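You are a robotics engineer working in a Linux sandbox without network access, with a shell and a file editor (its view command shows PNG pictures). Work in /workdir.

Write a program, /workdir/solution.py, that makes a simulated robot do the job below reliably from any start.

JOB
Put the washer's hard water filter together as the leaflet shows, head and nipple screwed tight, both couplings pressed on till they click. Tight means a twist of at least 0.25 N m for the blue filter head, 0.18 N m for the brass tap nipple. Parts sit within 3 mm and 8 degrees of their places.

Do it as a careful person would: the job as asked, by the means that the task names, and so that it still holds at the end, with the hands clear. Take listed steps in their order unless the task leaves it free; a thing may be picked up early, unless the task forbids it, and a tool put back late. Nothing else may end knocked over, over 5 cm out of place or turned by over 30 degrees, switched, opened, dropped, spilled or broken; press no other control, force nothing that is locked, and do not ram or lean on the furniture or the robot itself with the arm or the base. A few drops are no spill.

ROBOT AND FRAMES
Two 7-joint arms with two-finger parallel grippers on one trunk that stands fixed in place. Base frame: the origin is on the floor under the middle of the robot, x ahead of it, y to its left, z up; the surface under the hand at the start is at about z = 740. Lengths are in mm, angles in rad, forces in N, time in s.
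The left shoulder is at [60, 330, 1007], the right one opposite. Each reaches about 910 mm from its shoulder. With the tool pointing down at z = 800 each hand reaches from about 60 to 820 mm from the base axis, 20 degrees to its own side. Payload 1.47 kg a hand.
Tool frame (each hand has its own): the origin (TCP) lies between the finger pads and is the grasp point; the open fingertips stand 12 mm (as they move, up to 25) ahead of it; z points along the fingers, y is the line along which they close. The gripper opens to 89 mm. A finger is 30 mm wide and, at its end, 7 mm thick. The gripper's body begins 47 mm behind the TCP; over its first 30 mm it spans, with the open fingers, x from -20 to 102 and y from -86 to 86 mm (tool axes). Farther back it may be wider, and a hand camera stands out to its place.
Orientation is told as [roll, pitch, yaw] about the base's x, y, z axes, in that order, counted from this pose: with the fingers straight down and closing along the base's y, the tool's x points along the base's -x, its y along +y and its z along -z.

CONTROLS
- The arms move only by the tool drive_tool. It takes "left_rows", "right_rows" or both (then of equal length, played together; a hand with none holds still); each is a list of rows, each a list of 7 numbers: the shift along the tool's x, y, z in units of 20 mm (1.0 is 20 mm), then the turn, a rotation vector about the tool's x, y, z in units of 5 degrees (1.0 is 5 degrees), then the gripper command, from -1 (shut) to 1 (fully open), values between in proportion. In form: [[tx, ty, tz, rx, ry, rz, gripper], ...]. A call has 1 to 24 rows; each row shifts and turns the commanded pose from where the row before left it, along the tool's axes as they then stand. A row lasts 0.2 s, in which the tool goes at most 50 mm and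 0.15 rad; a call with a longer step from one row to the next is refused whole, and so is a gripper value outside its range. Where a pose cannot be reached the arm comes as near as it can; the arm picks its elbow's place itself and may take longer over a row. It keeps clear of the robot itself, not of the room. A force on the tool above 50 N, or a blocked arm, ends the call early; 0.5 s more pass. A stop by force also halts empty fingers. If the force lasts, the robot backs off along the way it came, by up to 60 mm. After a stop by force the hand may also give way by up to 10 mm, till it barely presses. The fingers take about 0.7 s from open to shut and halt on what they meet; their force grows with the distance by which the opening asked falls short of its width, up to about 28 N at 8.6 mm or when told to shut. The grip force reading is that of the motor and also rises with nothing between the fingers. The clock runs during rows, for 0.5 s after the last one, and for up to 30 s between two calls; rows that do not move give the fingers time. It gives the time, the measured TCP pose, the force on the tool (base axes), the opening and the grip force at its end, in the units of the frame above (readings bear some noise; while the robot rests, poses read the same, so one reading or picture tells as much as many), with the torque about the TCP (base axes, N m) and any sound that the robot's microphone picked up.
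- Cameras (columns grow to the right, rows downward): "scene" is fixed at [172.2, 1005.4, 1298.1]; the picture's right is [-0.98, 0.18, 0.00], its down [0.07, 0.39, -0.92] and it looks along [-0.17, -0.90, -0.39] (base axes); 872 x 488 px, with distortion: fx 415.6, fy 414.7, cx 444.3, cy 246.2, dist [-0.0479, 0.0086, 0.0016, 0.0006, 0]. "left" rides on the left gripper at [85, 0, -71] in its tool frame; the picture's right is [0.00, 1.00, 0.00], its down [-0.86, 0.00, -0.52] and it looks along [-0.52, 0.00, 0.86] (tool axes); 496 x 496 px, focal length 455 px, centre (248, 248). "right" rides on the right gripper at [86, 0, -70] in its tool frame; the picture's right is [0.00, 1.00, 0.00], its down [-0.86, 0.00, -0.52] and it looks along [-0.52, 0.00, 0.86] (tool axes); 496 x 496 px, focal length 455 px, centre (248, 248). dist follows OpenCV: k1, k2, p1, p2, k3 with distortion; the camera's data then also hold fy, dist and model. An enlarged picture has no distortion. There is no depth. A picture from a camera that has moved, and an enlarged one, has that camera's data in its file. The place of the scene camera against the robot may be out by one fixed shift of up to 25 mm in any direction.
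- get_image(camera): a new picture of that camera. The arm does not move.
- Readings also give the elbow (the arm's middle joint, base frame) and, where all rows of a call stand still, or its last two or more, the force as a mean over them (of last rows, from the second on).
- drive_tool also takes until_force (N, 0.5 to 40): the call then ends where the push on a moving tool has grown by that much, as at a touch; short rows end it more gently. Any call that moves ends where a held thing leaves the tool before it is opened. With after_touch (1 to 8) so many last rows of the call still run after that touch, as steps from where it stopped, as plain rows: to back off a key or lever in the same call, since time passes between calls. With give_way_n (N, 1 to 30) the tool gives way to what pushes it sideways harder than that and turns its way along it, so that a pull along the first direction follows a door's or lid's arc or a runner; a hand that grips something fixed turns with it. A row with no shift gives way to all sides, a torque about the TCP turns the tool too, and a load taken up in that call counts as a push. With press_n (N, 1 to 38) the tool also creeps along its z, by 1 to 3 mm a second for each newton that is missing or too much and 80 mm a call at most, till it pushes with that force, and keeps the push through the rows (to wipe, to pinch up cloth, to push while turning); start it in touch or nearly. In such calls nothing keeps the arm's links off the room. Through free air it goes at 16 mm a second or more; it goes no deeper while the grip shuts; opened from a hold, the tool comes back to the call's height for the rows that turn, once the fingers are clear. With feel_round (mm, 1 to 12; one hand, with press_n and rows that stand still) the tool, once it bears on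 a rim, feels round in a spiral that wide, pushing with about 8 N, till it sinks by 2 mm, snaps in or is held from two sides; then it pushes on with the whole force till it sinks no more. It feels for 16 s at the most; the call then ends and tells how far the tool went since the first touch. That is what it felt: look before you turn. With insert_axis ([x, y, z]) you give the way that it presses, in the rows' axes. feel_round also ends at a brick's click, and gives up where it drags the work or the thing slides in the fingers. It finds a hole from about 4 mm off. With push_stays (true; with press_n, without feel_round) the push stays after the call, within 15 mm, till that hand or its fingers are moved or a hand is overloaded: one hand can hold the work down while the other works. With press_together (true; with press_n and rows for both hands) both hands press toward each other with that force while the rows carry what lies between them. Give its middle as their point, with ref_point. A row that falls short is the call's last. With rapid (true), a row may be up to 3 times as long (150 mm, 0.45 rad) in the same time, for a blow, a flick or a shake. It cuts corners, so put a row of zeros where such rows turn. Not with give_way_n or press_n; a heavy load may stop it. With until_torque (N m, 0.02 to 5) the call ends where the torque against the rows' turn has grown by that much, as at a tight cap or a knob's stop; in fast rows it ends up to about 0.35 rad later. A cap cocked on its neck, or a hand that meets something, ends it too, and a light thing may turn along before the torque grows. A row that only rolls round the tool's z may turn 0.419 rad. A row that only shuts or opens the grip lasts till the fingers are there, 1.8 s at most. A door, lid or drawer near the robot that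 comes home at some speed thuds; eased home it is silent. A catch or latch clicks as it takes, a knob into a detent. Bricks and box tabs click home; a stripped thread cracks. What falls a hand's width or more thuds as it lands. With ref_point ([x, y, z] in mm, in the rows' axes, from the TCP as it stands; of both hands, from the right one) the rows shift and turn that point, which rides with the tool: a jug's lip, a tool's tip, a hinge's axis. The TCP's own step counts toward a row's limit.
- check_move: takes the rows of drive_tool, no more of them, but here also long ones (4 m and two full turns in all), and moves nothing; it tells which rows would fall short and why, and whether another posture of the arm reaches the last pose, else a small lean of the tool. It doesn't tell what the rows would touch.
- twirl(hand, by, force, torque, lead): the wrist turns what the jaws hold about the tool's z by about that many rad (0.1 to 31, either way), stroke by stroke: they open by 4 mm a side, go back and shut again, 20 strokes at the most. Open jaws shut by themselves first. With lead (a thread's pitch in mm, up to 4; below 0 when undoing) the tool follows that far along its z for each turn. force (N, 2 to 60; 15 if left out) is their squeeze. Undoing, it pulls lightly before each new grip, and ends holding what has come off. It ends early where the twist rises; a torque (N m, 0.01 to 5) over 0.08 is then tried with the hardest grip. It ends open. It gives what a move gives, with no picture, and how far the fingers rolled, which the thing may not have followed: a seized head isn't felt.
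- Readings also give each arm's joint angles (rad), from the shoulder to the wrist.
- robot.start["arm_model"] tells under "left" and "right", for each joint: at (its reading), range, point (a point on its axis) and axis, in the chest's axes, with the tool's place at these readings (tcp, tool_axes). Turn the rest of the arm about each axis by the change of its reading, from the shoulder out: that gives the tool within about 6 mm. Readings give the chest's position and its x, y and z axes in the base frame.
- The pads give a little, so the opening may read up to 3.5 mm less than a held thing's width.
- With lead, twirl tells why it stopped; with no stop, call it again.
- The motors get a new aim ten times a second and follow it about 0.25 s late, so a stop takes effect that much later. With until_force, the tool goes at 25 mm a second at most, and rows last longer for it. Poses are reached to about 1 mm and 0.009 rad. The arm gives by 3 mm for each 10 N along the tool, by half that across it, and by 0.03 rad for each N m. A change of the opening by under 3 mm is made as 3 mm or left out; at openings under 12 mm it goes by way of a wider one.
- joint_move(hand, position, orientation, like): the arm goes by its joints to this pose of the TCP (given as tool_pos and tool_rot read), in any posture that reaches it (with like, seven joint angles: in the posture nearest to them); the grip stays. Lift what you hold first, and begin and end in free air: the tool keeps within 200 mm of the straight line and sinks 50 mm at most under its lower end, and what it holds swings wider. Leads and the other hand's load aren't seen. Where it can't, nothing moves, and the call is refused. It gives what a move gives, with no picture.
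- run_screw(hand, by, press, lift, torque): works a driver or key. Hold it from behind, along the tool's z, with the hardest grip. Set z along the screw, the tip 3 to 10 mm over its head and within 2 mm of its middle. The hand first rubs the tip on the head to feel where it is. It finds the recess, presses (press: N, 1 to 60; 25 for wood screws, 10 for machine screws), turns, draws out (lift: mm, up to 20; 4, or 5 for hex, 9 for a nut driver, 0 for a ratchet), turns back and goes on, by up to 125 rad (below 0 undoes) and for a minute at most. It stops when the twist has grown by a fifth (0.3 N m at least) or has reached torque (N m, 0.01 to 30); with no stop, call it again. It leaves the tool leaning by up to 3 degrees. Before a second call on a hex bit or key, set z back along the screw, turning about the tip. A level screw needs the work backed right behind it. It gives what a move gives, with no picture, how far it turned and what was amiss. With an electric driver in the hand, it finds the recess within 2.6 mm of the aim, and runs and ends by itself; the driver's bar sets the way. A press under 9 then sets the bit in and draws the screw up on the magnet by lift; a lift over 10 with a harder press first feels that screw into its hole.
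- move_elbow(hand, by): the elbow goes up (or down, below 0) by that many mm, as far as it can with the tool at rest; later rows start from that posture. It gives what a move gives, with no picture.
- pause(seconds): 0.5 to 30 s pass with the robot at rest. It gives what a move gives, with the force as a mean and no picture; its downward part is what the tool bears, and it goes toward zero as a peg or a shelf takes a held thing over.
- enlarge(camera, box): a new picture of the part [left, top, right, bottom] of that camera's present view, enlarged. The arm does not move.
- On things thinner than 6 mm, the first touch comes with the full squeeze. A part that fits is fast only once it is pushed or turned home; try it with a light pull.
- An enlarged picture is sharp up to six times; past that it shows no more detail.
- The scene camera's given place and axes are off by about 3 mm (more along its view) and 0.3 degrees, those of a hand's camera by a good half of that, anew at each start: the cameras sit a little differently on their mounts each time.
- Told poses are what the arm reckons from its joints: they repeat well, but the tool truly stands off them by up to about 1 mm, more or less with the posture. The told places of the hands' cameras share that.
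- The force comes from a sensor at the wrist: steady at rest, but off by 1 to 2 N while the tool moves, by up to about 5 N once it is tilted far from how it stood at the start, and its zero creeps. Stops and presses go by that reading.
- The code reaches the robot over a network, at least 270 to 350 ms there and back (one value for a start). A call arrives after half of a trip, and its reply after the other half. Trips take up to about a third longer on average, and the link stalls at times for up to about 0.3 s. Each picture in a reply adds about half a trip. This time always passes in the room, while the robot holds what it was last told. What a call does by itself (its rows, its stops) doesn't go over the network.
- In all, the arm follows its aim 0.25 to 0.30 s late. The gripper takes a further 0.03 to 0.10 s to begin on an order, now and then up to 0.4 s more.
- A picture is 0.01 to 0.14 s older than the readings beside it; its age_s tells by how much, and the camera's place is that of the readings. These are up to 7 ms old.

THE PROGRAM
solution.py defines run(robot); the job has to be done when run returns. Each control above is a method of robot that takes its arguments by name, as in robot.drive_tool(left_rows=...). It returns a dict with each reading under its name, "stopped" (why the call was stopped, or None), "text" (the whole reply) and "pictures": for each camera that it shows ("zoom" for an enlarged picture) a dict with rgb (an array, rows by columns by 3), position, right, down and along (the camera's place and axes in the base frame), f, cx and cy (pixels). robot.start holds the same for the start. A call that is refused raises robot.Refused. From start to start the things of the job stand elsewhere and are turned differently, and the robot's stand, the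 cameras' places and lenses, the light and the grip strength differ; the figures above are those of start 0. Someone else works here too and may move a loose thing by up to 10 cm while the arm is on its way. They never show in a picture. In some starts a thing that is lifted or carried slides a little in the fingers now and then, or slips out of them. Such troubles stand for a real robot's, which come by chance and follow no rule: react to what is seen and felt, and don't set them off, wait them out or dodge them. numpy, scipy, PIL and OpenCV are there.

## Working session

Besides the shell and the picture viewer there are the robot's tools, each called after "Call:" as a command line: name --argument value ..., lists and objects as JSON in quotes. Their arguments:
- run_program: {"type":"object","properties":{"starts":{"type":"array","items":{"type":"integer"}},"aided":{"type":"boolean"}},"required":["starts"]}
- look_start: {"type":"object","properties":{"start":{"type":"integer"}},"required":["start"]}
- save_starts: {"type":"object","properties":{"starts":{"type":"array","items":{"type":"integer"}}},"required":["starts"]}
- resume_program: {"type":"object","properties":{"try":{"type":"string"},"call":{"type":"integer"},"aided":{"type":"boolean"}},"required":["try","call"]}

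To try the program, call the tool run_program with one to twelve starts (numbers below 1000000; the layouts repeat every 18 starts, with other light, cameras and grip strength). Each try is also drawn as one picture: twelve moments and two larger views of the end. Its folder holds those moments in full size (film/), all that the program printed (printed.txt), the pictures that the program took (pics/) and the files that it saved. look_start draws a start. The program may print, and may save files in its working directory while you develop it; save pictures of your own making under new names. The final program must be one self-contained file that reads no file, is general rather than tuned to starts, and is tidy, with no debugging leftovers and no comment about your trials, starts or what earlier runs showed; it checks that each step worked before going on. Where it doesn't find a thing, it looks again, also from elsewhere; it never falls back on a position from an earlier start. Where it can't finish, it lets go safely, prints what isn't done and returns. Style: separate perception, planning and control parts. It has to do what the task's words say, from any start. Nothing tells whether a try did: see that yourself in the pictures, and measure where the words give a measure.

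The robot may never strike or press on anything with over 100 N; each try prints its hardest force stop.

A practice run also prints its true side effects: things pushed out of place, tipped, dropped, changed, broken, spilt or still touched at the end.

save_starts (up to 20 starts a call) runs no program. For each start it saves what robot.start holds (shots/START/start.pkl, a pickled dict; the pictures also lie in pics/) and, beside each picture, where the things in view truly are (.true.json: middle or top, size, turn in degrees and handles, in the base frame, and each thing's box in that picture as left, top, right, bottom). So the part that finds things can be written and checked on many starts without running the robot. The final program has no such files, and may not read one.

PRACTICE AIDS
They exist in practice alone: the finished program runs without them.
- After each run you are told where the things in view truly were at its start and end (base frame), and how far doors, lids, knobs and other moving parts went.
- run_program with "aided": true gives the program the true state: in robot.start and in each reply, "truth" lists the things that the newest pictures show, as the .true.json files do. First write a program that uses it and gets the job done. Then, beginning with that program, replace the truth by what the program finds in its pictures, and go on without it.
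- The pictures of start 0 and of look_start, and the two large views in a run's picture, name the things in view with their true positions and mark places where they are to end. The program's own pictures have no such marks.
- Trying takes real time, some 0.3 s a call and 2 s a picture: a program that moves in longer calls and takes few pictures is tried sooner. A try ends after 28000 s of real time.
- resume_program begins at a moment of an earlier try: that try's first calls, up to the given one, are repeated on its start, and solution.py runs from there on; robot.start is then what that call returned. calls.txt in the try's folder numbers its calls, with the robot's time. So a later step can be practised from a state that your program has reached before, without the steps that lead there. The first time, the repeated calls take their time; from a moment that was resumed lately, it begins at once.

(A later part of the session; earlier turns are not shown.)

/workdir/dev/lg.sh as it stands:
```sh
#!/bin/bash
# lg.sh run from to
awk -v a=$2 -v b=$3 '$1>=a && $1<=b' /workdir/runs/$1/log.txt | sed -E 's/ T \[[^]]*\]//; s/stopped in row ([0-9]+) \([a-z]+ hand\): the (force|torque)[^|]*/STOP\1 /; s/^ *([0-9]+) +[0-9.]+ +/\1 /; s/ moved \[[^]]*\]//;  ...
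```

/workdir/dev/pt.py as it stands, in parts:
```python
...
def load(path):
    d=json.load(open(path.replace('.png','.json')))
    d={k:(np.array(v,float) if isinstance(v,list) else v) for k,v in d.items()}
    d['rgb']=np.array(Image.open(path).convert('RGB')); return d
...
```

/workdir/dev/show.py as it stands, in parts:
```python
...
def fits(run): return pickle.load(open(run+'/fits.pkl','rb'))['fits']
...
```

Call:
run_program --starts '[39,40,41,42,43,44,45,46,47,48,54,56]' --aided true

```text
start 39: the program ran to its end; ended at 924 s after 390 calls; force stops 0; side effects: none; picture: runs/029_start39/film.png
truly, at the start (base frame, mm): clear filter bowl middle [427.0, -190.0, 791.0], turned 178.0 degrees; steel strainer middle [597.0, -159.0, 746.0], turned -6.0 degrees; white pleated cartridge middle [421.0, 139.0, 758.0], turned 92.0 degrees; green divider middle [458.0, 62.0, 746.0], turned -132.0 degrees; orange descaler cartridge middle [541.0, 236.0, 753.0], turned -10.0 degrees; black sealing ring middle [571.0, 31.0, 755.0], turned -74.0 degrees; red screen washer middle [475.0, -271.0, 747.0], turned -19.0 degrees; blue filter head middle [404.0, -81.0, 755.0], turned -97.0 degrees; brass tap nipple middle [616.0, -211.0, 754.0], turned 177.0 degrees; yellow hose coupling middle [438.0, -383.0, 752.0], turned 170.0 degrees; grey hose coupling middle [586.0, -359.0, 752.0], turned -152.0 degrees; wooden ring rest middle [571.0, 31.0, 746.0], turned -74.0 degrees
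truly, at the end (base frame, mm): clear filter bowl middle [362.0, 39.0, 791.0], turned 77.0 degrees; steel strainer middle [357.0, 19.0, 758.0], turned -11.0 degrees; white pleated cartridge middle [357.0, 20.0, 782.0], turned 88.0 degrees; green divider middle [357.0, 20.0, 806.0], turned -126.0 degrees; orange descaler cartridge middle [357.0, 19.0, 825.0], turned -7.0 degrees; black sealing ring middle [357.0, 19.0, 828.0], turned -74.0 degrees; blue filter head middle [357.0, 20.0, 846.0], turned -109.0 degrees; brass tap nipple middle [357.0, 20.0, 872.0], turned 52.0 degrees; yellow hose coupling middle [357.0, 20.0, 898.0], turned 50.0 degrees; grey hose coupling middle [370.0, 74.0, 775.0], turned 17.0 degrees
Trying again: the yellow coupling is not where it was.
The filter is put together.

start 40: the program ran to its end; ended at 1117 s after 482 calls; force stops 0; side effects: none; picture: runs/029_start40/film.png
truly, at the start (base frame, mm): clear filter bowl middle [603.0, -294.0, 791.0], turned -89.0 degrees; steel strainer middle [609.0, -168.0, 746.0], turned 10.0 degrees; white pleated cartridge middle [487.0, -291.0, 758.0], turned -59.0 degrees; green divider middle [670.0, -218.0, 746.0], turned -1.0 degrees; orange descaler cartridge middle [504.0, -206.0, 753.0], turned 176.0 degrees; black sealing ring middle [652.0, -1.0, 755.0], turned -69.0 degrees; red screen washer middle [693.0, -492.0, 747.0], turned 164.0 degrees; blue filter head middle [510.0, -437.0, 755.0], turned 42.0 degrees; brass tap nipple middle [756.0, -292.0, 754.0], turned -52.0 degrees; yellow hose coupling middle [476.0, -41.0, 752.0], turned 95.0 degrees; grey hose coupling middle [517.0, -141.0, 752.0], turned -164.0 degrees; wooden ring rest middle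 [652.0, -1.0, 746.0], turned -69.0 degrees
truly, at the end (base frame, mm): clear filter bowl middle [526.0, 79.0, 791.0], turned 76.0 degrees; steel strainer middle [521.0, 60.0, 758.0], turned 4.0 degrees; white pleated cartridge middle [521.0, 60.0, 782.0], turned -59.0 degrees; green divider middle [521.0, 60.0, 806.0], turned 1.0 degrees; black sealing ring middle [522.0, 59.0, 828.0], turned -59.0 degrees; blue filter head middle [521.0, 60.0, 846.0], turned 35.0 degrees; brass tap nipple middle [521.0, 60.0, 872.0], turned 53.0 degrees; yellow hose coupling middle [521.0, 60.0, 898.0], turned 76.0 degrees; grey hose coupling middle [535.0, 114.0, 775.0], turned -99.0 degrees
Trying again: stopped in row 3 (right hand): the held thing left the tool; the commanded pose is now the measured one.
Trying again: the fingers missed the filter bowl.
Trying again: the filter bowl is not where it was.
Trying again: the tap nipple has slipped.
Trying again: the grey coupling is not on its seat.
Trying again: the fingers missed the grey coupling.
Trying again: the fingers missed the grey coupling.
Trying again: the fingers missed the grey coupling.
Trying again: the fingers missed the grey coupling.
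Trying again: the fingers missed the grey coupling.
Giving up: too many tries.
Not fitted: grey coupling.

start 41: the program ran to its end; ended at 1328 s after 581 calls; force stops 0; side effects: filter head is still touched; picture: runs/029_start41/film.png
truly, at the start (base frame, mm): clear filter bowl middle [700.0, -211.0, 791.0], turned -115.0 degrees; steel strainer middle [650.0, 156.0, 746.0], turned -124.0 degrees; white pleated cartridge middle [703.0, 90.0, 758.0], turned 7.0 degrees; green divider middle [539.0, -118.0, 746.0], turned -80.0 degrees; orange descaler cartridge middle [646.0, 245.0, 753.0], turned -144.0 degrees; black sealing ring middle [754.0, -6.0, 755.0], turned -72.0 degrees; red screen washer middle [563.0, -384.0, 747.0], turned 87.0 degrees; blue filter head middle [615.0, -41.0, 755.0], turned 134.0 degrees; brass tap nipple middle [500.0, -218.0, 754.0], turned 157.0 degrees; yellow hose coupling middle [605.0, -133.0, 752.0], turned -81.0 degrees; grey hose coupling middle [603.0, -428.0, 752.0], turned -145.0 degrees; wooden ring rest middle [754.0, -6.0, 746.0], turned -72.0 degrees
truly, at the end (base frame, mm): clear filter bowl middle [271.0, -380.0, 1000.0], turned -115.0 degrees; steel strainer middle [279.0, -361.0, 967.0], turned 26.0 degrees; white pleated cartridge middle [279.0, -362.0, 991.0], turned 175.0 degrees; green divider middle [279.0, -363.0, 1015.0], turned 91.0 degrees; orange descaler cartridge middle [280.0, -363.0, 1034.0], turned 30.0 degrees; black sealing ring middle [279.0, -363.0, 1037.0], turned 99.0 degrees; blue filter head middle [281.0, -364.0, 1064.0], turned -55.0 degrees; yellow hose coupling middle [605.0, -133.0, 752.0], turned -81.0 degrees
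Trying again: the filter bowl has slipped.
Trying again: the fingers missed the sealing ring.
Trying again: the filter bowl is not where it was.
While clearing up: the filter bowl is nowhere to be seen.
Trying again: the filter bowl is nowhere to be seen.
While clearing up: the filter bowl is nowhere to be seen.
Trying again: the filter bowl is nowhere to be seen.
While clearing up: the filter bowl is nowhere to be seen.
Trying again: the filter bowl is nowhere to be seen.
While clearing up: the filter bowl is nowhere to be seen.
Trying again: the filter bowl is nowhere to be seen.
While clearing up: the filter bowl is nowhere to be seen.
Trying again: the filter bowl is nowhere to be seen.
While clearing up: the filter bowl is nowhere to be seen.
Giving up: too many tries.
Not fitted: filter head, screen washer, tap nipple, yellow coupling, grey coupling.

start 42: the program ran to its end; ended at 909 s after 392 calls; force stops 0; side effects: none; picture: runs/029_start42/film.png
truly, at the start (base frame, mm): clear filter bowl middle [630.0, -109.0, 791.0], turned -92.0 degrees; steel strainer middle [452.0, -100.0, 746.0], turned 119.0 degrees; white pleated cartridge middle [676.0, -233.0, 758.0], turned -46.0 degrees; green divider middle [581.0, 12.0, 746.0], turned -169.0 degrees; orange descaler cartridge middle [466.0, -175.0, 753.0], turned -162.0 degrees; black sealing ring middle [700.0, 13.0, 755.0], turned -91.0 degrees; red screen washer middle [508.0, -76.0, 747.0], turned -164.0 degrees; blue filter head middle [661.0, -382.0, 755.0], turned -74.0 degrees; brass tap nipple middle [543.0, -197.0, 754.0], turned -12.0 degrees; yellow hose coupling middle [708.0, -163.0, 752.0], turned 178.0 degrees; grey hose coupling middle [454.0, -358.0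, 752.0], turned 86.0 degrees; wooden ring rest middle [700.0, 13.0, 746.0], turned -91.0 degrees; white guide roller middle [690.0, 370.0, 748.0], turned -90.0 degrees; white guide roller middle [690.0, 420.0, 748.0], turned -90.0 degrees
truly, at the end (base frame, mm): clear filter bowl middle [482.0, 82.0, 791.0], turned 74.0 degrees; steel strainer middle [477.0, 63.0, 758.0], turned 122.0 degrees; white pleated cartridge middle [477.0, 62.0, 782.0], turned -43.0 degrees; green divider middle [477.0, 62.0, 806.0], turned -173.0 degrees; orange descaler cartridge middle [477.0, 62.0, 825.0], turned -146.0 degrees; black sealing ring middle [476.0, 62.0, 828.0], turned -88.0 degrees; red screen washer middle [476.0, 62.0, 857.0], turned -162.0 degrees; blue filter head middle [477.0, 62.0, 846.0], turned -83.0 degrees; grey hose coupling middle [492.0, 116.0, 775.0], turned 164.0 degrees
Trying again: the fingers missed the white cartridge.
Trying again: the white cartridge is not where it was.
The filter is put together.

start 43: the program ran to its end; ended at 932 s after 378 calls; force stops 0; side effects: none; picture: runs/029_start43/film.png
truly, at the start (base frame, mm): clear filter bowl middle [551.0, -101.0, 791.0], turned 41.0 degrees; steel strainer middle [428.0, -184.0, 746.0], turned 60.0 degrees; white pleated cartridge middle [589.0, 191.0, 758.0], turned -177.0 degrees; green divider middle [382.0, 59.0, 746.0], turned -66.0 degrees; orange descaler cartridge middle [669.0, -173.0, 753.0], turned 135.0 degrees; black sealing ring middle [717.0, 7.0, 755.0], turned -120.0 degrees; red screen washer middle [373.0, -126.0, 747.0], turned 120.0 degrees; blue filter head middle [537.0, 30.0, 755.0], turned 124.0 degrees; brass tap nipple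 middle [748.0, -89.0, 754.0], turned 107.0 degrees; yellow hose coupling middle [558.0, -245.0, 752.0], turned 148.0 degrees; grey hose coupling middle [549.0, -403.0, 752.0], turned 104.0 degrees
truly, at the end (base frame, mm): clear filter bowl middle [446.0, -40.0, 791.0], turned 72.0 degrees; steel strainer middle [440.0, -59.0, 758.0], turned 49.0 degrees; white pleated cartridge middle [440.0, -60.0, 782.0], turned -179.0 degrees; green divider middle [439.0, -60.0, 806.0], turned -62.0 degrees; orange descaler cartridge middle [439.0, -60.0, 825.0], turned 130.0 degrees; black sealing ring middle [439.0, -59.0, 828.0], turned -121.0 degrees; red screen washer middle [440.0, -59.0, 857.0], turned 116.0 degrees; blue filter head middle [440.0, -59.0, 846.0], turned 110.0 degrees; brass tap nipple middle [440.0, -59.0, 872.0], turned 53.0 degrees; yellow hose coupling middle [440.0, -59.0, 898.0], turned 77.0 degrees; grey hose coupling middle [457.0, -6.0, 775.0], turned 149.0 degrees
The filter is put together.

start 44: the program ran to its end; ended at 910 s after 384 calls; force stops 0; side effects: none; picture: runs/029_start44/film.png
truly, at the start (base frame, mm): clear filter bowl middle [521.0, -108.0, 791.0], turned -37.0 degrees; steel strainer middle [558.0, 8.0, 746.0], turned 129.0 degrees; white pleated cartridge middle [495.0, 92.0, 758.0], turned 153.0 degrees; green divider middle [734.0, -261.0, 746.0], turned -144.0 degrees; orange descaler cartridge middle [668.0, -148.0, 753.0], turned 153.0 degrees; black sealing ring middle [622.0, 102.0, 755.0], turned -98.0 degrees; red screen washer middle [744.0, -356.0, 747.0], turned -15.0 degrees; blue filter head middle [631.0, -274.0, 755.0], turned 87.0 degrees; brass tap nipple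 middle [756.0, -174.0, 754.0], turned -119.0 degrees; yellow hose coupling middle [738.0, -93.0, 752.0], turned 1.0 degrees; grey hose coupling middle [505.0, -295.0, 752.0], turned -115.0 degrees; wooden ring rest middle [622.0, 102.0, 746.0], turned -98.0 degrees
truly, at the end (base frame, mm): clear filter bowl middle [501.0, -104.0, 791.0], turned 76.0 degrees; steel strainer middle [497.0, -123.0, 758.0], turned 143.0 degrees; white pleated cartridge middle [497.0, -123.0, 782.0], turned 156.0 degrees; green divider middle [497.0, -123.0, 806.0], turned -138.0 degrees; orange descaler cartridge middle [497.0, -123.0, 825.0], turned 151.0 degrees; black sealing ring middle [496.0, -123.0, 828.0], turned -118.0 degrees; blue filter head middle [497.0, -123.0, 846.0], turned 79.0 degrees; brass tap nipple middle [497.0, -123.0, 872.0], turned 77.0 degrees; yellow hose coupling middle [497.0, -123.0, 898.0], turned 76.0 degrees; grey hose coupling middle [510.0, -69.0, 775.0], turned 151.0 degrees
Trying again: stopped (right hand): the arm was blocked (forearm on something outside); the commanded pose is now the measured one.
Trying again: stopped (right hand): the arm was blocked; the commanded pose is now the measured one.
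The filter is put together.

start 45: the program ran to its end; ended at 941 s after 404 calls; force stops 0; side effects: none; picture: runs/029_start45/film.png
truly, at the start (base frame, mm): clear filter bowl middle [474.0, -361.0, 791.0], turned 57.0 degrees; steel strainer middle [448.0, 104.0, 746.0], turned 106.0 degrees; white pleated cartridge middle [400.0, -25.0, 758.0], turned 108.0 degrees; green divider middle [521.0, -232.0, 746.0], turned -121.0 degrees; orange descaler cartridge middle [585.0, 201.0, 753.0], turned -41.0 degrees; black sealing ring middle [607.0, 67.0, 755.0], turned -74.0 degrees; red screen washer middle [454.0, 17.0, 747.0], turned -67.0 degrees; blue filter head middle [615.0, -146.0, 755.0], turned 11.0 degrees; brass tap nipple middle [543.0, -75.0, 754.0], turned 125.0 degrees; yellow hose coupling middle [407.0, -156.0, 752.0], turned 172.0 degrees; grey hose coupling middle [527.0, -170.0, 752.0], turned -109.0 degrees; wooden ring rest middle [607.0, 67.0, 746.0], turned -74.0 degrees; leaflet middle [792.0, 27.0, 873.0], turned -90.0 degrees
truly, at the end (base frame, mm): clear filter bowl middle [387.0, 191.0, 791.0], turned 79.0 degrees; steel strainer middle [383.0, 172.0, 758.0], turned 103.0 degrees; white pleated cartridge middle [383.0, 171.0, 782.0], turned 107.0 degrees; green divider middle [384.0, 171.0, 806.0], turned -120.0 degrees; orange descaler cartridge middle [383.0, 171.0, 825.0], turned -36.0 degrees; black sealing ring middle [384.0, 172.0, 828.0], turned -68.0 degrees; red screen washer middle [384.0, 172.0, 857.0], turned -61.0 degrees; blue filter head middle [383.0, 172.0, 846.0], turned 0.0 degrees; brass tap nipple middle [383.0, 172.0, 872.0], turned 75.0 degrees; yellow hose coupling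 middle [383.0, 172.0, 898.0], turned 108.0 degrees; grey hose coupling middle [394.0, 226.0, 775.0], turned -55.0 degrees
Trying again: the fingers missed the filter bowl.
Trying again: the filter bowl is not where it was.
The filter is put together.

start 46: the program ran to its end; ended at 987 s after 421 calls; force stops 0; side effects: none; picture: runs/029_start46/film.png
truly, at the start (base frame, mm): clear filter bowl middle [637.0, 179.0, 791.0], turned 166.0 degrees; steel strainer middle [435.0, 157.0, 746.0], turned -30.0 degrees; white pleated cartridge middle [535.0, -108.0, 758.0], turned 129.0 degrees; green divider middle [412.0, -24.0, 746.0], turned 111.0 degrees; orange descaler cartridge middle [494.0, -12.0, 753.0], turned 57.0 degrees; black sealing ring middle [635.0, -16.0, 755.0], turned -104.0 degrees; red screen washer middle [463.0, 73.0, 747.0], turned -126.0 degrees; blue filter head middle [623.0, -174.0, 755.0], turned -144.0 degrees; brass tap nipple middle [459.0, -262.0, 754.0], turned 17.0 degrees; yellow hose coupling middle [588.0, -357.0, 752.0], turned -156.0 degrees; grey hose coupling middle [575.0, -436.0, 752.0], turned -104.0 degrees; wooden ring rest middle [635.0, -16.0, 746.0], turned -104.0 degrees; white guide roller middle [640.0, 420.0, 748.0], turned -90.0 degrees; white guide roller middle [640.0, 470.0, 748.0], turned -90.0 degrees
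truly, at the end (base frame, mm): clear filter bowl middle [433.0, -120.0, 791.0], turned 55.0 degrees; steel strainer middle [421.0, -136.0, 758.0], turned -53.0 degrees; white pleated cartridge middle [422.0, -136.0, 782.0], turned 45.0 degrees; green divider middle [421.0, -136.0, 806.0], turned 111.0 degrees; orange descaler cartridge middle [422.0, -136.0, 825.0], turned 57.0 degrees; black sealing ring middle [422.0, -136.0, 828.0], turned -105.0 degrees; red screen washer middle [422.0, -136.0, 857.0], turned -137.0 degrees; blue filter head middle [421.0, -136.0, 846.0], turned -157.0 degrees; brass tap nipple middle [421.0, -136.0, 872.0], turned 66.0 degrees; yellow hose coupling middle [581.0, -240.0, 763.0], turned 165.0 degrees
Trying again: stopped (right hand): the arm was blocked (forearm on something outside); the commanded pose is now the measured one.
Trying again: the fingers missed the screen washer.
Trying again: the screen washer is not where it was.
Trying again: stopped (right hand): the arm was blocked (forearm on something outside); the commanded pose is now the measured one.
Trying again: the yellow coupling does not show clearly in the hand.
Trying again: the yellow coupling does not show clearly in the hand.
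Trying again: the yellow coupling does not show clearly in the hand.
Trying again: the yellow coupling does not show clearly in the hand.
Trying again: the yellow coupling does not show clearly in the hand.
Trying again: the yellow coupling does not show clearly in the hand.
Giving up: too many tries.
Not fitted: yellow coupling, grey coupling.

start 47: the program ran to its end; ended at 978 s after 416 calls; force stops 0; side effects: none; picture: runs/029_start47/film.png
truly, at the start (base frame, mm): clear filter bowl middle [349.0, -226.0, 791.0], turned 73.0 degrees; steel strainer middle [267.0, -239.0, 746.0], turned -102.0 degrees; white pleated cartridge middle [553.0, -189.0, 758.0], turned 146.0 degrees; green divider middle [369.0, -92.0, 746.0], turned -137.0 degrees; orange descaler cartridge middle [469.0, -84.0, 753.0], turned -88.0 degrees; black sealing ring middle [569.0, -9.0, 755.0], turned -90.0 degrees; red screen washer middle [353.0, -395.0, 747.0], turned -34.0 degrees; blue filter head middle [555.0, -413.0, 755.0], turned -121.0 degrees; brass tap nipple middle [412.0, -336.0, 754.0], turned 72.0 degrees; yellow hose coupling middle [436.0, -194.0, 752.0], turned 163.0 degrees; grey hose coupling middle [282.0, -346.0, 752.0], turned 144.0 degrees; wooden ring rest middle [569.0, -9.0, 746.0], turned -90.0 degrees; leaflet middle [755.0, -161.0, 873.0], turned -90.0 degrees
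truly, at the end (base frame, mm): clear filter bowl middle [445.0, 55.0, 791.0], turned 73.0 degrees; steel strainer middle [440.0, 37.0, 758.0], turned -99.0 degrees; white pleated cartridge middle [440.0, 36.0, 782.0], turned 149.0 degrees; green divider middle [440.0, 36.0, 806.0], turned -140.0 degrees; orange descaler cartridge middle [440.0, 36.0, 825.0], turned -93.0 degrees; black sealing ring middle [439.0, 36.0, 828.0], turned -85.0 degrees; blue filter head middle [440.0, 36.0, 846.0], turned -137.0 degrees; brass tap nipple middle [440.0, 36.0, 872.0], turned 49.0 degrees; yellow hose coupling middle [440.0, 36.0, 898.0], turned -47.0 degrees; grey hose coupling middle [456.0, 90.0, 775.0], turned 118.0 degrees; white guide roller middle [540.0, 470.0, 748.0], turned -90.0 degrees; white guide roller middle [540.0, 420.0, 748.0], turned -90.0 degrees
Trying again: the fingers missed the sealing ring.
Trying again: the fingers missed the sealing ring.
Trying again: no clear way for the right hand.
The filter is put together.

start 48: the program ran to its end; ended at 946 s after 392 calls; force stops 0; side effects: none; picture: runs/029_start48/film.png
truly, at the start (base frame, mm): clear filter bowl middle [508.0, -300.0, 791.0], turned 99.0 degrees; steel strainer middle [556.0, 55.0, 746.0], turned -25.0 degrees; white pleated cartridge middle [455.0, 23.0, 758.0], turned 173.0 degrees; green divider middle [439.0, -47.0, 746.0], turned -24.0 degrees; orange descaler cartridge middle [659.0, -246.0, 753.0], turned 178.0 degrees; black sealing ring middle [558.0, -86.0, 755.0], turned -94.0 degrees; red screen washer middle [376.0, -409.0, 747.0], turned -71.0 degrees; blue filter head middle [488.0, -448.0, 755.0], turned -47.0 degrees;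 brass tap nipple middle [609.0, -510.0, 754.0], turned 134.0 degrees; yellow hose coupling middle [519.0, -174.0, 752.0], turned 111.0 degrees; grey hose coupling middle [433.0, -114.0, 752.0], turned -65.0 degrees; wooden ring rest middle [558.0, -86.0, 746.0], turned -94.0 degrees; leaflet middle [810.0, -171.0, 873.0], turned -90.0 degrees
truly, at the end (base frame, mm): clear filter bowl middle [447.0, 164.0, 791.0], turned 74.0 degrees; steel strainer middle [441.0, 144.0, 758.0], turned -19.0 degrees; white pleated cartridge middle [441.0, 145.0, 782.0], turned 170.0 degrees; green divider middle [441.0, 145.0, 806.0], turned -10.0 degrees; orange descaler cartridge middle [441.0, 145.0, 825.0], turned 169.0 degrees; black sealing ring middle [441.0, 145.0, 828.0], turned -84.0 degrees; blue filter head middle [441.0, 144.0, 846.0], turned 74.0 degrees; brass tap nipple middle [441.0, 144.0, 872.0], turned 40.0 degrees; yellow hose coupling middle [441.0, 145.0, 898.0], turned -69.0 degrees; grey hose coupling middle [457.0, 198.0, 775.0], turned -61.0 degrees
Trying again: the filter head has slipped.
The filter is put together.

start 54: the program ran to its end; ended at 954 s after 404 calls; force stops 0; side effects: none; picture: runs/029_start54/film.png
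truly, at the start (base frame, mm): clear filter bowl middle [519.0, -184.0, 791.0], turned 158.0 degrees; steel strainer middle [378.0, -144.0, 746.0], turned 96.0 degrees; white pleated cartridge middle [436.0, -304.0, 758.0], turned -18.0 degrees; green divider middle [726.0, 39.0, 746.0], turned 151.0 degrees; orange descaler cartridge middle [394.0, 40.0, 753.0], turned -152.0 degrees; black sealing ring middle [543.0, -73.0, 755.0], turned -83.0 degrees; red screen washer middle [549.0, -495.0, 747.0], turned 160.0 degrees; blue filter head middle [634.0, -202.0, 755.0], turned -14.0 degrees; brass tap nipple middle [356.0, -380.0, 754.0], turned 145.0 degrees; yellow hose coupling middle [373.0, -299.0, 752.0], turned -140.0 degrees; grey hose coupling middle [439.0, -394.0, 752.0], turned -134.0 degrees; wooden ring rest middle [543.0, -73.0, 746.0], turned -83.0 degrees; leaflet middle [828.0, -282.0, 873.0], turned -99.0 degrees; white guide roller middle [590.0, 320.0, 748.0], turned -90.0 degrees
truly, at the end (base frame, mm): clear filter bowl middle [503.0, 55.0, 791.0], turned 74.0 degrees; steel strainer middle [498.0, 36.0, 758.0], turned 102.0 degrees; white pleated cartridge middle [498.0, 36.0, 782.0], turned -18.0 degrees; green divider middle [498.0, 36.0, 806.0], turned 151.0 degrees; orange descaler cartridge middle [498.0, 36.0, 825.0], turned -152.0 degrees; black sealing ring middle [497.0, 36.0, 828.0], turned -86.0 degrees; blue filter head middle [497.0, 36.0, 846.0], turned -26.0 degrees; brass tap nipple middle [497.0, 36.0, 872.0], turned -97.0 degrees; yellow hose coupling middle [497.0, 36.0, 898.0], turned 105.0 degrees; grey hose coupling middle [513.0, 90.0, 775.0], turned 145.0 degrees
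The filter is put together.

start 56: the program ran to its end; ended at 856 s after 375 calls; force stops 0; side effects: none; picture: runs/029_start56/film.png
truly, at the start (base frame, mm): clear filter bowl middle [487.0, -245.0, 791.0], turned -97.0 degrees; steel strainer middle [621.0, -31.0, 746.0], turned 12.0 degrees; white pleated cartridge middle [395.0, 6.0, 758.0], turned 134.0 degrees; green divider middle [518.0, 36.0, 746.0], turned 99.0 degrees; orange descaler cartridge middle [634.0, 185.0, 753.0], turned 106.0 degrees; black sealing ring middle [610.0, 77.0, 755.0], turned -82.0 degrees; red screen washer middle [549.0, -69.0, 747.0], turned -42.0 degrees; blue filter head middle [678.0, -250.0, 755.0], turned -15.0 degrees; brass tap nipple middle [679.0, -73.0, 754.0], turned 85.0 degrees; yellow hose coupling middle [501.0, -346.0, 752.0], turned 24.0 degrees; grey hose coupling middle [394.0, -89.0, 752.0], turned 152.0 degrees; wooden ring rest middle [610.0, 77.0, 746.0], turned -82.0 degrees
truly, at the end (base frame, mm): clear filter bowl middle [448.0, 138.0, 791.0], turned 73.0 degrees; steel strainer middle [443.0, 119.0, 758.0], turned 17.0 degrees; white pleated cartridge middle [443.0, 119.0, 782.0], turned 141.0 degrees; green divider middle [443.0, 119.0, 806.0], turned 111.0 degrees; orange descaler cartridge middle [443.0, 119.0, 825.0], turned 120.0 degrees; black sealing ring middle [443.0, 119.0, 828.0], turned -78.0 degrees; red screen washer middle [442.0, 119.0, 857.0], turned -51.0 degrees; brass tap nipple middle [442.0, 119.0, 872.0], turned -132.0 degrees; grey hose coupling middle [459.0, 173.0, 775.0], turned -61.0 degrees
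The filter is put together.
```

```bash
cd /workdir; grep -E "TROUBLE|REFUSED|TAKE_OFF|TAMP|PRESS_AG|CRASH" runs/029_*/log.txt | sed 's/runs.029_start//; s/.log.txt//; s/  */ /g' | cut -c1-150 | awk '{k=$1 $4 $5 $6 $7 $8 $9; if(k!=p)print; p=k}'
```

```text
39: 298 747.1 REFUSED joint_move right [ 488.1 -305.9 804.2] [ 0. -36. -120.] [ 0.3 0.4 0. 2. -0.5 1.2 -0.5] it found no way there; nothing moved
39: 307 766.9 TROUBLE Trouble the yellow coupling is not where it was
39: 353 861.4 REFUSED joint_move right [ 509.1 -135.8 835. ] [ 0. 56.8 -60. ] [ 0. 0.6 0. 1.8 0.8 1.4 -2.5] it found no way there; nothing moved
40: 33 88.2 TROUBLE Trouble stopped in row 3 (right hand): the held thing left the tool; the commanded pose is now the measured one
40: 44 114.0 TROUBLE Trouble the fingers missed the filter bowl
40: 48 120.4 TROUBLE Trouble the filter bowl is not where it was
40: 263 600.2 REFUSED joint_move right [ 600. -236.4 835. ] [ -0. 57.2 -90. ] [-0.2 0.6 0. 1.8 1.1 1.3 -2.4] it found no way there; nothing moved
40: 264 603.4 TROUBLE Trouble the tap nipple has slipped
40: 426 1009.9 TROUBLE Trouble the grey coupling is not on its seat
40: 439 1041.6 TROUBLE Replan 
40: 444 1051.3 TROUBLE Trouble the fingers missed the grey coupling
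41: 35 88.2 TROUBLE Trouble the filter bowl has slipped
41: 175 330.4 TAKE_OFF sealing ring sealing ring@[534.9 39.6 840.4] t10 h60
41: 181 346.9 TROUBLE Trouble the fingers missed the sealing ring
41: 204 385.3 TROUBLE Trouble the filter bowl is not where it was
42: 90 189.6 TROUBLE Trouble the fingers missed the white cartridge
42: 94 195.9 TROUBLE Trouble the white cartridge is not where it was
42: 358 848.6 REFUSED joint_move right [ 560. -341.9 835. ] [ 0. 56. 90.] [ 0.3 0.5 0. 1.9 -0.9 1.3 2.5] it found no way there; nothing moved
43: 304 788.5 REFUSED joint_move right [ 560. -221.4 835. ] [ 0. 56.8 90. ] [ 0.6 0.7 0. 1.6 -0.8 1.5 2.5] it found no way there; nothing moved
43: 341 867.0 REFUSED joint_move right [ 560. -301.3 835. ] [ 0. 56.8 90. ] [ 0.4 0.6 0. 1.8 -0.9 1.4 2.5] it found no way there; nothing moved
44: 184 358.1 TROUBLE Trouble stopped (right hand): the arm was blocked (forearm on something outside); the commanded pose is now the measured one
44: 320 781.8 REFUSED joint_move right [ 620. -261. 835.] [-0. 57.5 90. ] [ 0.5 0.8 0. 1.4 -0.9 1.5 2.4] it found no way there; nothing moved
45: 32 78.3 TROUBLE Trouble the fingers missed the filter bowl
45: 36 85.0 TROUBLE Trouble the filter bowl is not where it was
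46: 189 359.6 TROUBLE Trouble stopped (right hand): the arm was blocked (forearm on something outside); the commanded pose is now the measured one
46: 225 513.7 TROUBLE Trouble the fingers missed the screen washer
46: 229 520.2 TROUBLE Trouble the screen washer is not where it was
46: 286 632.4 TROUBLE Trouble stopped (right hand): the arm was blocked (forearm on something outside); the commanded pose is now the measured one
46: 336 817.6 REFUSED joint_move right [ 580. -222. 835.] [-0. 55.9 90. ] [ 0.5 0.7 0. 1.5 -0.8 1.5 2.4] it found no way there; nothing moved
46: 352 847.5 TROUBLE Trouble the yellow coupling does not show clearly in the hand
47: 161 309.7 TAKE_OFF sealing ring sealing ring@[440.9 35.8 836.8] t22 h180
47: 166 321.8 TROUBLE Trouble the fingers missed the sealing ring
47: 171 328.9 TAKE_OFF sealing ring sealing ring@[440.5 36.1 836.7] t22 h180
47: 176 340.8 TROUBLE Trouble the fingers missed the sealing ring
47: 317 786.3 REFUSED joint_move right [ 448.4 -194.5 804.1] [ 0. -36. 120.] [0.1 0.3 0. 2.2 0.7 1. 0.7] it found no way there; nothing moved
47: 319 791.0 TROUBLE NoWay no clear way for the right hand
47: 331 819.4 REFUSED joint_move right [ 469.3 -236.1 802. ] [ 0. 51. -60.] [-0.1 0.5 0. 2. 0.7 1.3 -2.6] it found no way there; nothing moved
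48: 172 354.7 TROUBLE Trouble the filter head has slipped
48: 259 601.1 REFUSED joint_move right [ 586.6 -408.5 801.4] [ 0. -30.6 -120. ] [ 0. 0.6 0. 1.7 -0.5 1.2 -0.8] it found no way there; nothing moved
48: 357 879.2 REFUSED joint_move right [ 509. -215.6 835. ] [ 0. 55.4 -60. ] [-0.1 0.6 0. 1.8 0.7 1.5 -2.5] it found no way there; nothing moved
56: 341 794.8 REFUSED joint_move left [483.8 -69.4 835. ] [ 0. 56.2 -150. ] [ 1.1 0.6 0. 1.8 -1.1 1.2 2.3] it found no way there; nothing moved
56: 341 794.8 REFUSED joint_move left [483.8 -69.4 875. ] [ 0. 56.2 -150. ] [ 1.1 0.5 0. 1.8 -1.1 1.2 2.2] it found no way there; nothing moved
56: 341 794.8 REFUSED joint_move left [483.8 -69.4 925. ] [ 0. 56.2 -150. ] [ 1.1 0.5 0. 1.8 -1.1 1.2 2.2] it found no way there; nothing moved
56: 342 797.6 REFUSED joint_move left [483.8 -69.4 799. ] [ 0. 56.2 -150. ] [ 1.1 0.7 0. 1.8 -1.2 1.1 2.4] it found no way there; nothing moved
```

```bash
cd /workdir && for s in 44 46; do grep -B4 -A3 "blocked" runs/029_start$s/log.txt | sed -E 's/ T \[[^]]*\]//; s/ +/ /g' | cut -c1-170 | grep -v TROUBLE; echo; done
```

```text
 182 353.8 STATION_BOWL
 182 353.8 SCREW filter head
 182 353.8 STEADY_BOWL
 183 356.6 L rows1 g78 [259.8, 529.7, 1080.1] h-50 l0 F [0.4, -0.4, -0.1] o 78.0 
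 184 358.1 R joint [405.8, -189.0, 971.1] h155 l21 dq0.77 F [1.5, 0.2, 0.7] o 88.9 the right forearm leant on something, up to 41 N | stops so far: 1 | stopped (right han
 184 358.1 MAKE_SAFE
 184 358.1 FIT filter head
 184 358.1 INSPECT filter head
--
 268 598.6 STATION_BOWL
 268 598.6 SCREW tap nipple
 268 598.6 STEADY_BOWL
 269 601.2 L rows1 g78 [260.2, 529.8, 1080.7] h-50 l0 F [0.7, -0.6, 0.9] o 78.0 stops so far: 1
 270 603.5 R joint [402.4, -196.1, 982.3] h152 l21 dq0.72 F [2.0, -0.2, 1.2] o 88.9 the right forearm leant on something, up to 48 N | hardest press of base, trunk or arm
 270 603.5 MAKE_SAFE
 270 603.5 FIT tap nipple
 270 603.5 INSPECT tap nipple

 187 354.6 STATION_BOWL
 187 354.6 SCREW filter head
 187 354.6 STEADY_BOWL
 188 357.3 L rows1 g78 [259.9, 529.7, 1079.8] h-50 l0 F [0.1, -0.2, 0.3] o 77.9 
 189 359.6 R joint [345.8, -141.3, 961.0] h143 l22 dq0.85 F [0.0, -0.2, -0.1] o 88.7 the right forearm leant on something, up to 31 N | stops so far: 1 | stopped (right h
 189 359.6 MAKE_SAFE
 189 359.6 FIT filter head
 189 359.6 INSPECT filter head
--
 284 627.5 STATION_BOWL
 284 627.5 SCREW tap nipple
 284 627.5 STEADY_BOWL
 285 630.1 L rows1 g78 [260.6, 529.8, 1079.8] h-50 l0 F [0.0, -0.5, 0.9] o 77.9 stops so far: 1
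 286 632.4 R joint [343.9, -133.0, 969.1] h145 l22 dq0.87 F [0.2, -0.7, -0.6] o 88.7 the right forearm leant on something, up to 28 N | stops so far: 2 | stopped (right h
 286 632.4 MAKE_SAFE
 286 632.4 FIT tap nipple
 286 632.4 INSPECT tap nipple
```

```bash
cd /workdir && grep -h "leant" runs/029_start44/log.txt | cut -c100-600; W=150 dev/lg.sh 029_start44 179 194; python3 - <<'EOF'
import pickle,glob
for r in sorted(glob.glob('/workdir/runs/029_*')):
    n,w,b,c=pickle.load(open(r+'/fits.pkl','rb'))['room']; print(r[-2:],n,w,b.min(),len(c))
EOF
```

```text
.03] o 88.9 the right forearm leant on something, up to 41 N | stops so far: 1 | stopped (right hand): the arm was blocked (forearm on something outside); the commanded pose is now the measured one
3] o 88.9 the right forearm leant on something, up to 6 N | stops so far: 1
.04] o 88.9 the right forearm leant on something, up to 48 N | hardest press of base, trunk or arm so far: 48 N | stops so far: 2 | stopped (right hand): the arm was blocked; the commanded pose is now the measured one
179 R rows1 g89 [496.0, -123.6, 940.5] h1 l0 F [1.2, 0.1, 0.7] o 88.9 
180 R joint [389.3, -115.7, 940.7] h176 l24 dq0.01 F [1.2, 0.0, 0.5] o 88.9 
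181 recheck p59 filter bowl m0.70 at [ 496. -124.1 791. ] tilt 0.0 h76 err [-0.2 -0.7 0. ] true tilt 0 yaw 76.0
182 fit_height p60 filter head m0.77 at [ 496.1 -123.9 855.3] tilt 0.1 h76 err [ 0.1 -0.9 0.3] true tilt 0
182 STATION_BOWL
182 SCREW filter head
182 STEADY_BOWL
183 L rows1 g78 [259.8, 529.7, 1080.1] h-50 l0 F [0.4, -0.4, -0.1] o 78.0 
184 R joint [405.8, -189.0, 971.1] h155 l21 dq0.77 F [1.5, 0.2, 0.7] o 88.9 the right forearm leant on something, up to 41 N | stops so far: 1 | stopp
184 TROUBLE Trouble stopped (right hand): the arm was blocked (forearm on something outside); the commanded pose is now the measured one
184 MAKE_SAFE
184 FIT filter head
184 INSPECT filter head
185 R joint [432.7, -37.7, 940.9] h126 l24 dq0.08 F [0.7, -0.1, 0.5] o 88.9 the right forearm leant on something, up to 6 N | stops so far: 1
186 recheck p61 filter bowl m0.68 at [ 495.9 -124.6 791. ] tilt 0.0 h76 err [-0.2 -1.2 0. ] true tilt 0 yaw 76.0
187 fit_height p62 filter head m0.75 at [ 496.1 -124.6 854.1] tilt 1.4 h76 err [ 0.1 -1.6 -0.9] true tilt 0
187 STATION_BOWL
187 SCREW filter head
187 STEADY_BOWL
188 R joint [280.0, -364.7, 1080.1] h80 l0 dq0.04 F [1.2, 0.1, 0.2] o 88.9 stops so far: 1
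189 L joint [519.7, -26.8, 827.4] h76 l37 dq0.04 F [0.3, -0.6, 0.3] o 78.0 stops so far: 1
190 recheck p63 filter bowl m0.83 at [ 495.5 -123.3 791. ] tilt 0.0 h76 err [-0.7 0.1 0. ] true tilt 0 yaw 76.0
191 L rows1 g78 [518.1, -34.9, 816.3] h76 l37 F [0.5, -0.5, 0.2] o 78.0 stops so far: 1
192 L rows10 g78 f5 [509.2, -69.7, 767.5] h76 l37 F [0.4, -0.5, -0.1] o 78.0 stops so far: 1
193 L rows1 g47 [509.1, -69.7, 768.9] h76 l37 F [0.1, -0.2, 2.3] o 58.1 stops so far: 1
194 R rows1 g67 [280.1, -365.1, 1080.1] h80 l0 F [1.3, -0.3, 0.5] o 66.7 stops so far: 1
39 277.5 -492.5 690.0 0
40 427.5 -592.5 895.0 3
41 432.5 -497.5 835.0 1
42 377.5 -542.5 770.0 2
43 332.5 -492.5 795.0 0
44 377.5 -497.5 825.0 0
45 282.5 -492.5 700.0 0
46 327.5 -487.5 730.0 1
47 232.5 -542.5 665.0 2
48 332.5 -592.5 725.0 3
54 277.5 -592.5 715.0 2
56 327.5 -497.5 765.0 0
```

View /workdir/runs/029_start44/film.png

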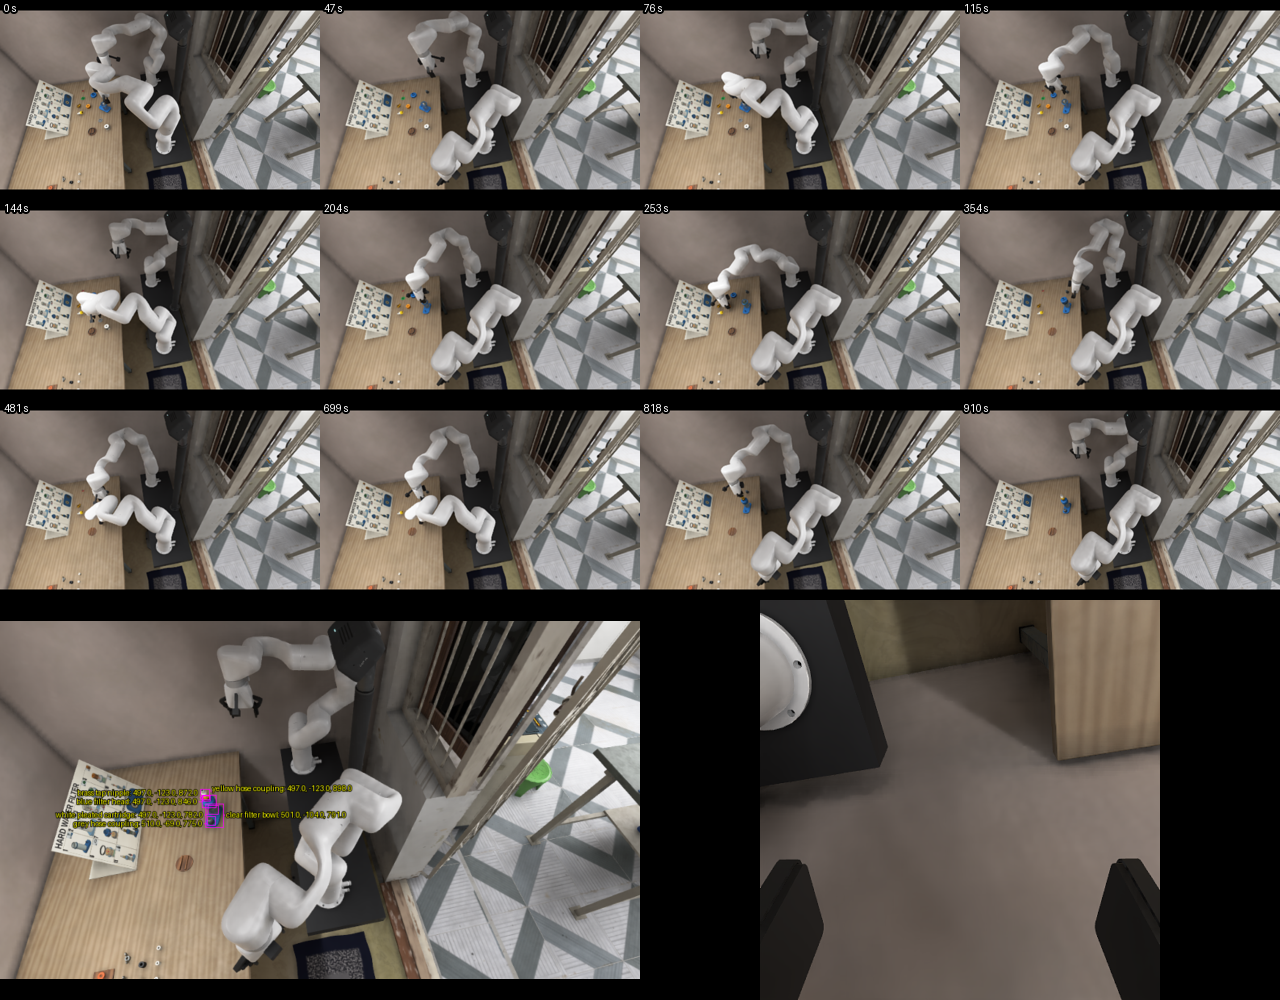

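```bash
cd /workdir && sed -n 1,70p dev/fake.py | cut -c1-190; ls shots | head -30
```

```text
"""kinematic dry run of the job's planning, with true places in place of pictures"""
import pickle,sys,json,glob,time
for f in sorted(glob.glob('/workdir/src/[0-5]_*.py')): exec(compile(open(f).read(),f,'exec'))
np.set_printoptions(precision=0,suppress=True,linewidth=200)
TN={'steel strainer':STRAINER,'white pleated cartridge':WHITE_CARTRIDGE,'green divider':DIVIDER,'orange descaler cartridge':ORANGE_CARTRIDGE,'black sealing ring':RING,'blue filter head':HEAD
ROOMS=pickle.load(open('/workdir/dev/rooms.pkl','rb'))
def truth(l):
    T={}
    for f in glob.glob(f'/workdir/shots/{l}/pics/*.true.json'):
        for t in json.load(open(f))['things']: T[t['name']]=t
    for d in glob.glob('/workdir/runs/016_*'):
        if int(d[-2:])%18==l:
            for t in json.load(open(d+'/truth.json')): T.update(t)
    return T
class Fake:
    class Refused(Exception): pass
    def __init__(s,l):
        s.start=pickle.load(open(f'/workdir/shots/{l}/start.pkl','rb')); s.r=dict(s.start); s.n=0
    def put(s,side,pose,q):
        s.r=dict(s.r); s.r[side+'_tool_pos']=pose.p; s.r[side+'_tool_rot']=Rotation.from_matrix(pose.R@TOOL_DOWN).as_euler('xyz'); s.r[side+'_joint angles']=q; s.r['stopped']=None; s.r['text
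    def joint_move(s,hand,position,orientation,like):
        s.n+=1; return s.put(hand,Pose(np.array(position),Rotation.from_euler('xyz',orientation).as_matrix()@TOOL_DOWN),like)
    def twirl(s,**k): s.r=dict(s.r,text='rose to the torque'); return s.r
    def drive_tool(s,**k):
        side='left' if 'left_rows' in k else 'right'; h=s.hands[side=='right']; p=h.aim
        for r in k[side+'_rows']:
            assert np.linalg.norm(r[:3])*20<=50 and np.linalg.norm(r[3:6])*5*DEG<=.15
            p=p@Pose(np.array(r[:3])*20,turn(np.array(r[3:6])*5*DEG))
        q,c=h.arm.solve([p])
        if not np.isfinite(c[0]): print('   unreachable row',side,p.p)
        w=(r[6]+1)*44.5; o=s.r[side+'_opening']; s.put(side,p,q[0])
        s.r[side+'_opening']=max(w,s.w.get(side,0)) if w<o else w
        if 'until_torque' in k: s.r['stopped']='torque'
        return s.r
def dry(l,seed,verbose=False,jitter=0):
    rng=np.random.default_rng(seed); rob=Fake(l); job=Job(rob); rob.hands=job.planner.hands; rob.w={}; W=job.world; notes=[]
    def survey():
        for x,y,h in Scout.SURVEY: job.scout._view_from(np.array([x,y,TABLE]),560,66*DEG,h*DEG)
        for n,t in truth(l).items():
            if n in TN:
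                p=TN[n]; c=np.array(t['centre'])
                W.things[p]=resting(p,c-20*level(t['yaw']*DEG),t['yaw']*DEG,0) if p is BOWL else resting(p,c,rng.uniform(-np.pi,np.pi)*(t['tilt']>30),t['tilt']*DEG,753. if p is RING else TAB
        P=np.array([t.middle for t in W.things.values()]); r=W.room
        r.near,r.wall,r.back,r.clutter=ROOMS.get(l,(P[:,0].min()-45,P[:,1].min()-70,r.back*0+P[:,0].max()+55,[]))
        for p in list(W.things):
            if jitter and p is not RING and rng.random()<jitter:
                for _ in range(50):
                    d=level(rng.uniform(0,7))*rng.uniform(30,100); t=W.things[p]
                    if W.room_at((t.middle+d)[None],[p])[0]>(70 if p is BOWL else 40) and min(level_distance(t.middle+d,h.arm.shoulder) for h in rob.hands)<700: W.things[p]=replace(t,pose=t.
    job.scout.survey=survey
    Hand.view=lambda *a,**k:None
    job.scout.search=lambda p:True; globals()['paint_share']=lambda *a:0.; globals()['shows_paint']=globals()['shows_ribs']=lambda *a:True
    job.scout.confirm=lambda h,p:W.things[p]
    job.scout.sight_landmark=lambda h,p=None:(None,W.landmark(p))
    job.scout.sight_load=lambda h:None
    globals()['fit_height']=lambda v,t,lo,hi:replace(W.seat(t.part,W.fitted[t.part]),match=1.); globals()['fit_caught']=lambda v,t:t
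    Lens.calibrate=lambda s,x:setattr(s,'calibrated',True)
    co=getattr(Hand,'_co',Hand.close_on); Hand._co=co
    def close_on(s,w): rob.w[s.side]=w; return co(s,w)
    Hand.close_on=close_on
    tk=job.worker.take
    def take(g):
        t=W.things[g.load.part]; notes.append(f"{g.load.part.name.split()[0][:4] if g.load.part not in(HEAD,BOWL) else g.load.part.name[7:]}:{g.hand.side[0]}{angle_between(-g.pose.z,UP)/DEG:
    job.worker.take=take
    job.TRIES=2; t0=time.time()
    import io,contextlib
    o=io.StringIO()
    with contextlib.redirect_stdout(o): job.run()
    b=W.things[BOWL]
    print(l,'OK ' if len(job.done)==10 else 'FAIL',f'{time.time()-t0:.0f}s jm{rob.n} st{b.pose.p[:2]}{b.heading/DEG:.0f}',' '.join(notes),'' if o.getvalue().startswith('The filter') else '\n
0
1
10
11
12
13
14
15
16
17
2
3
4
5
6
7
8
9
```

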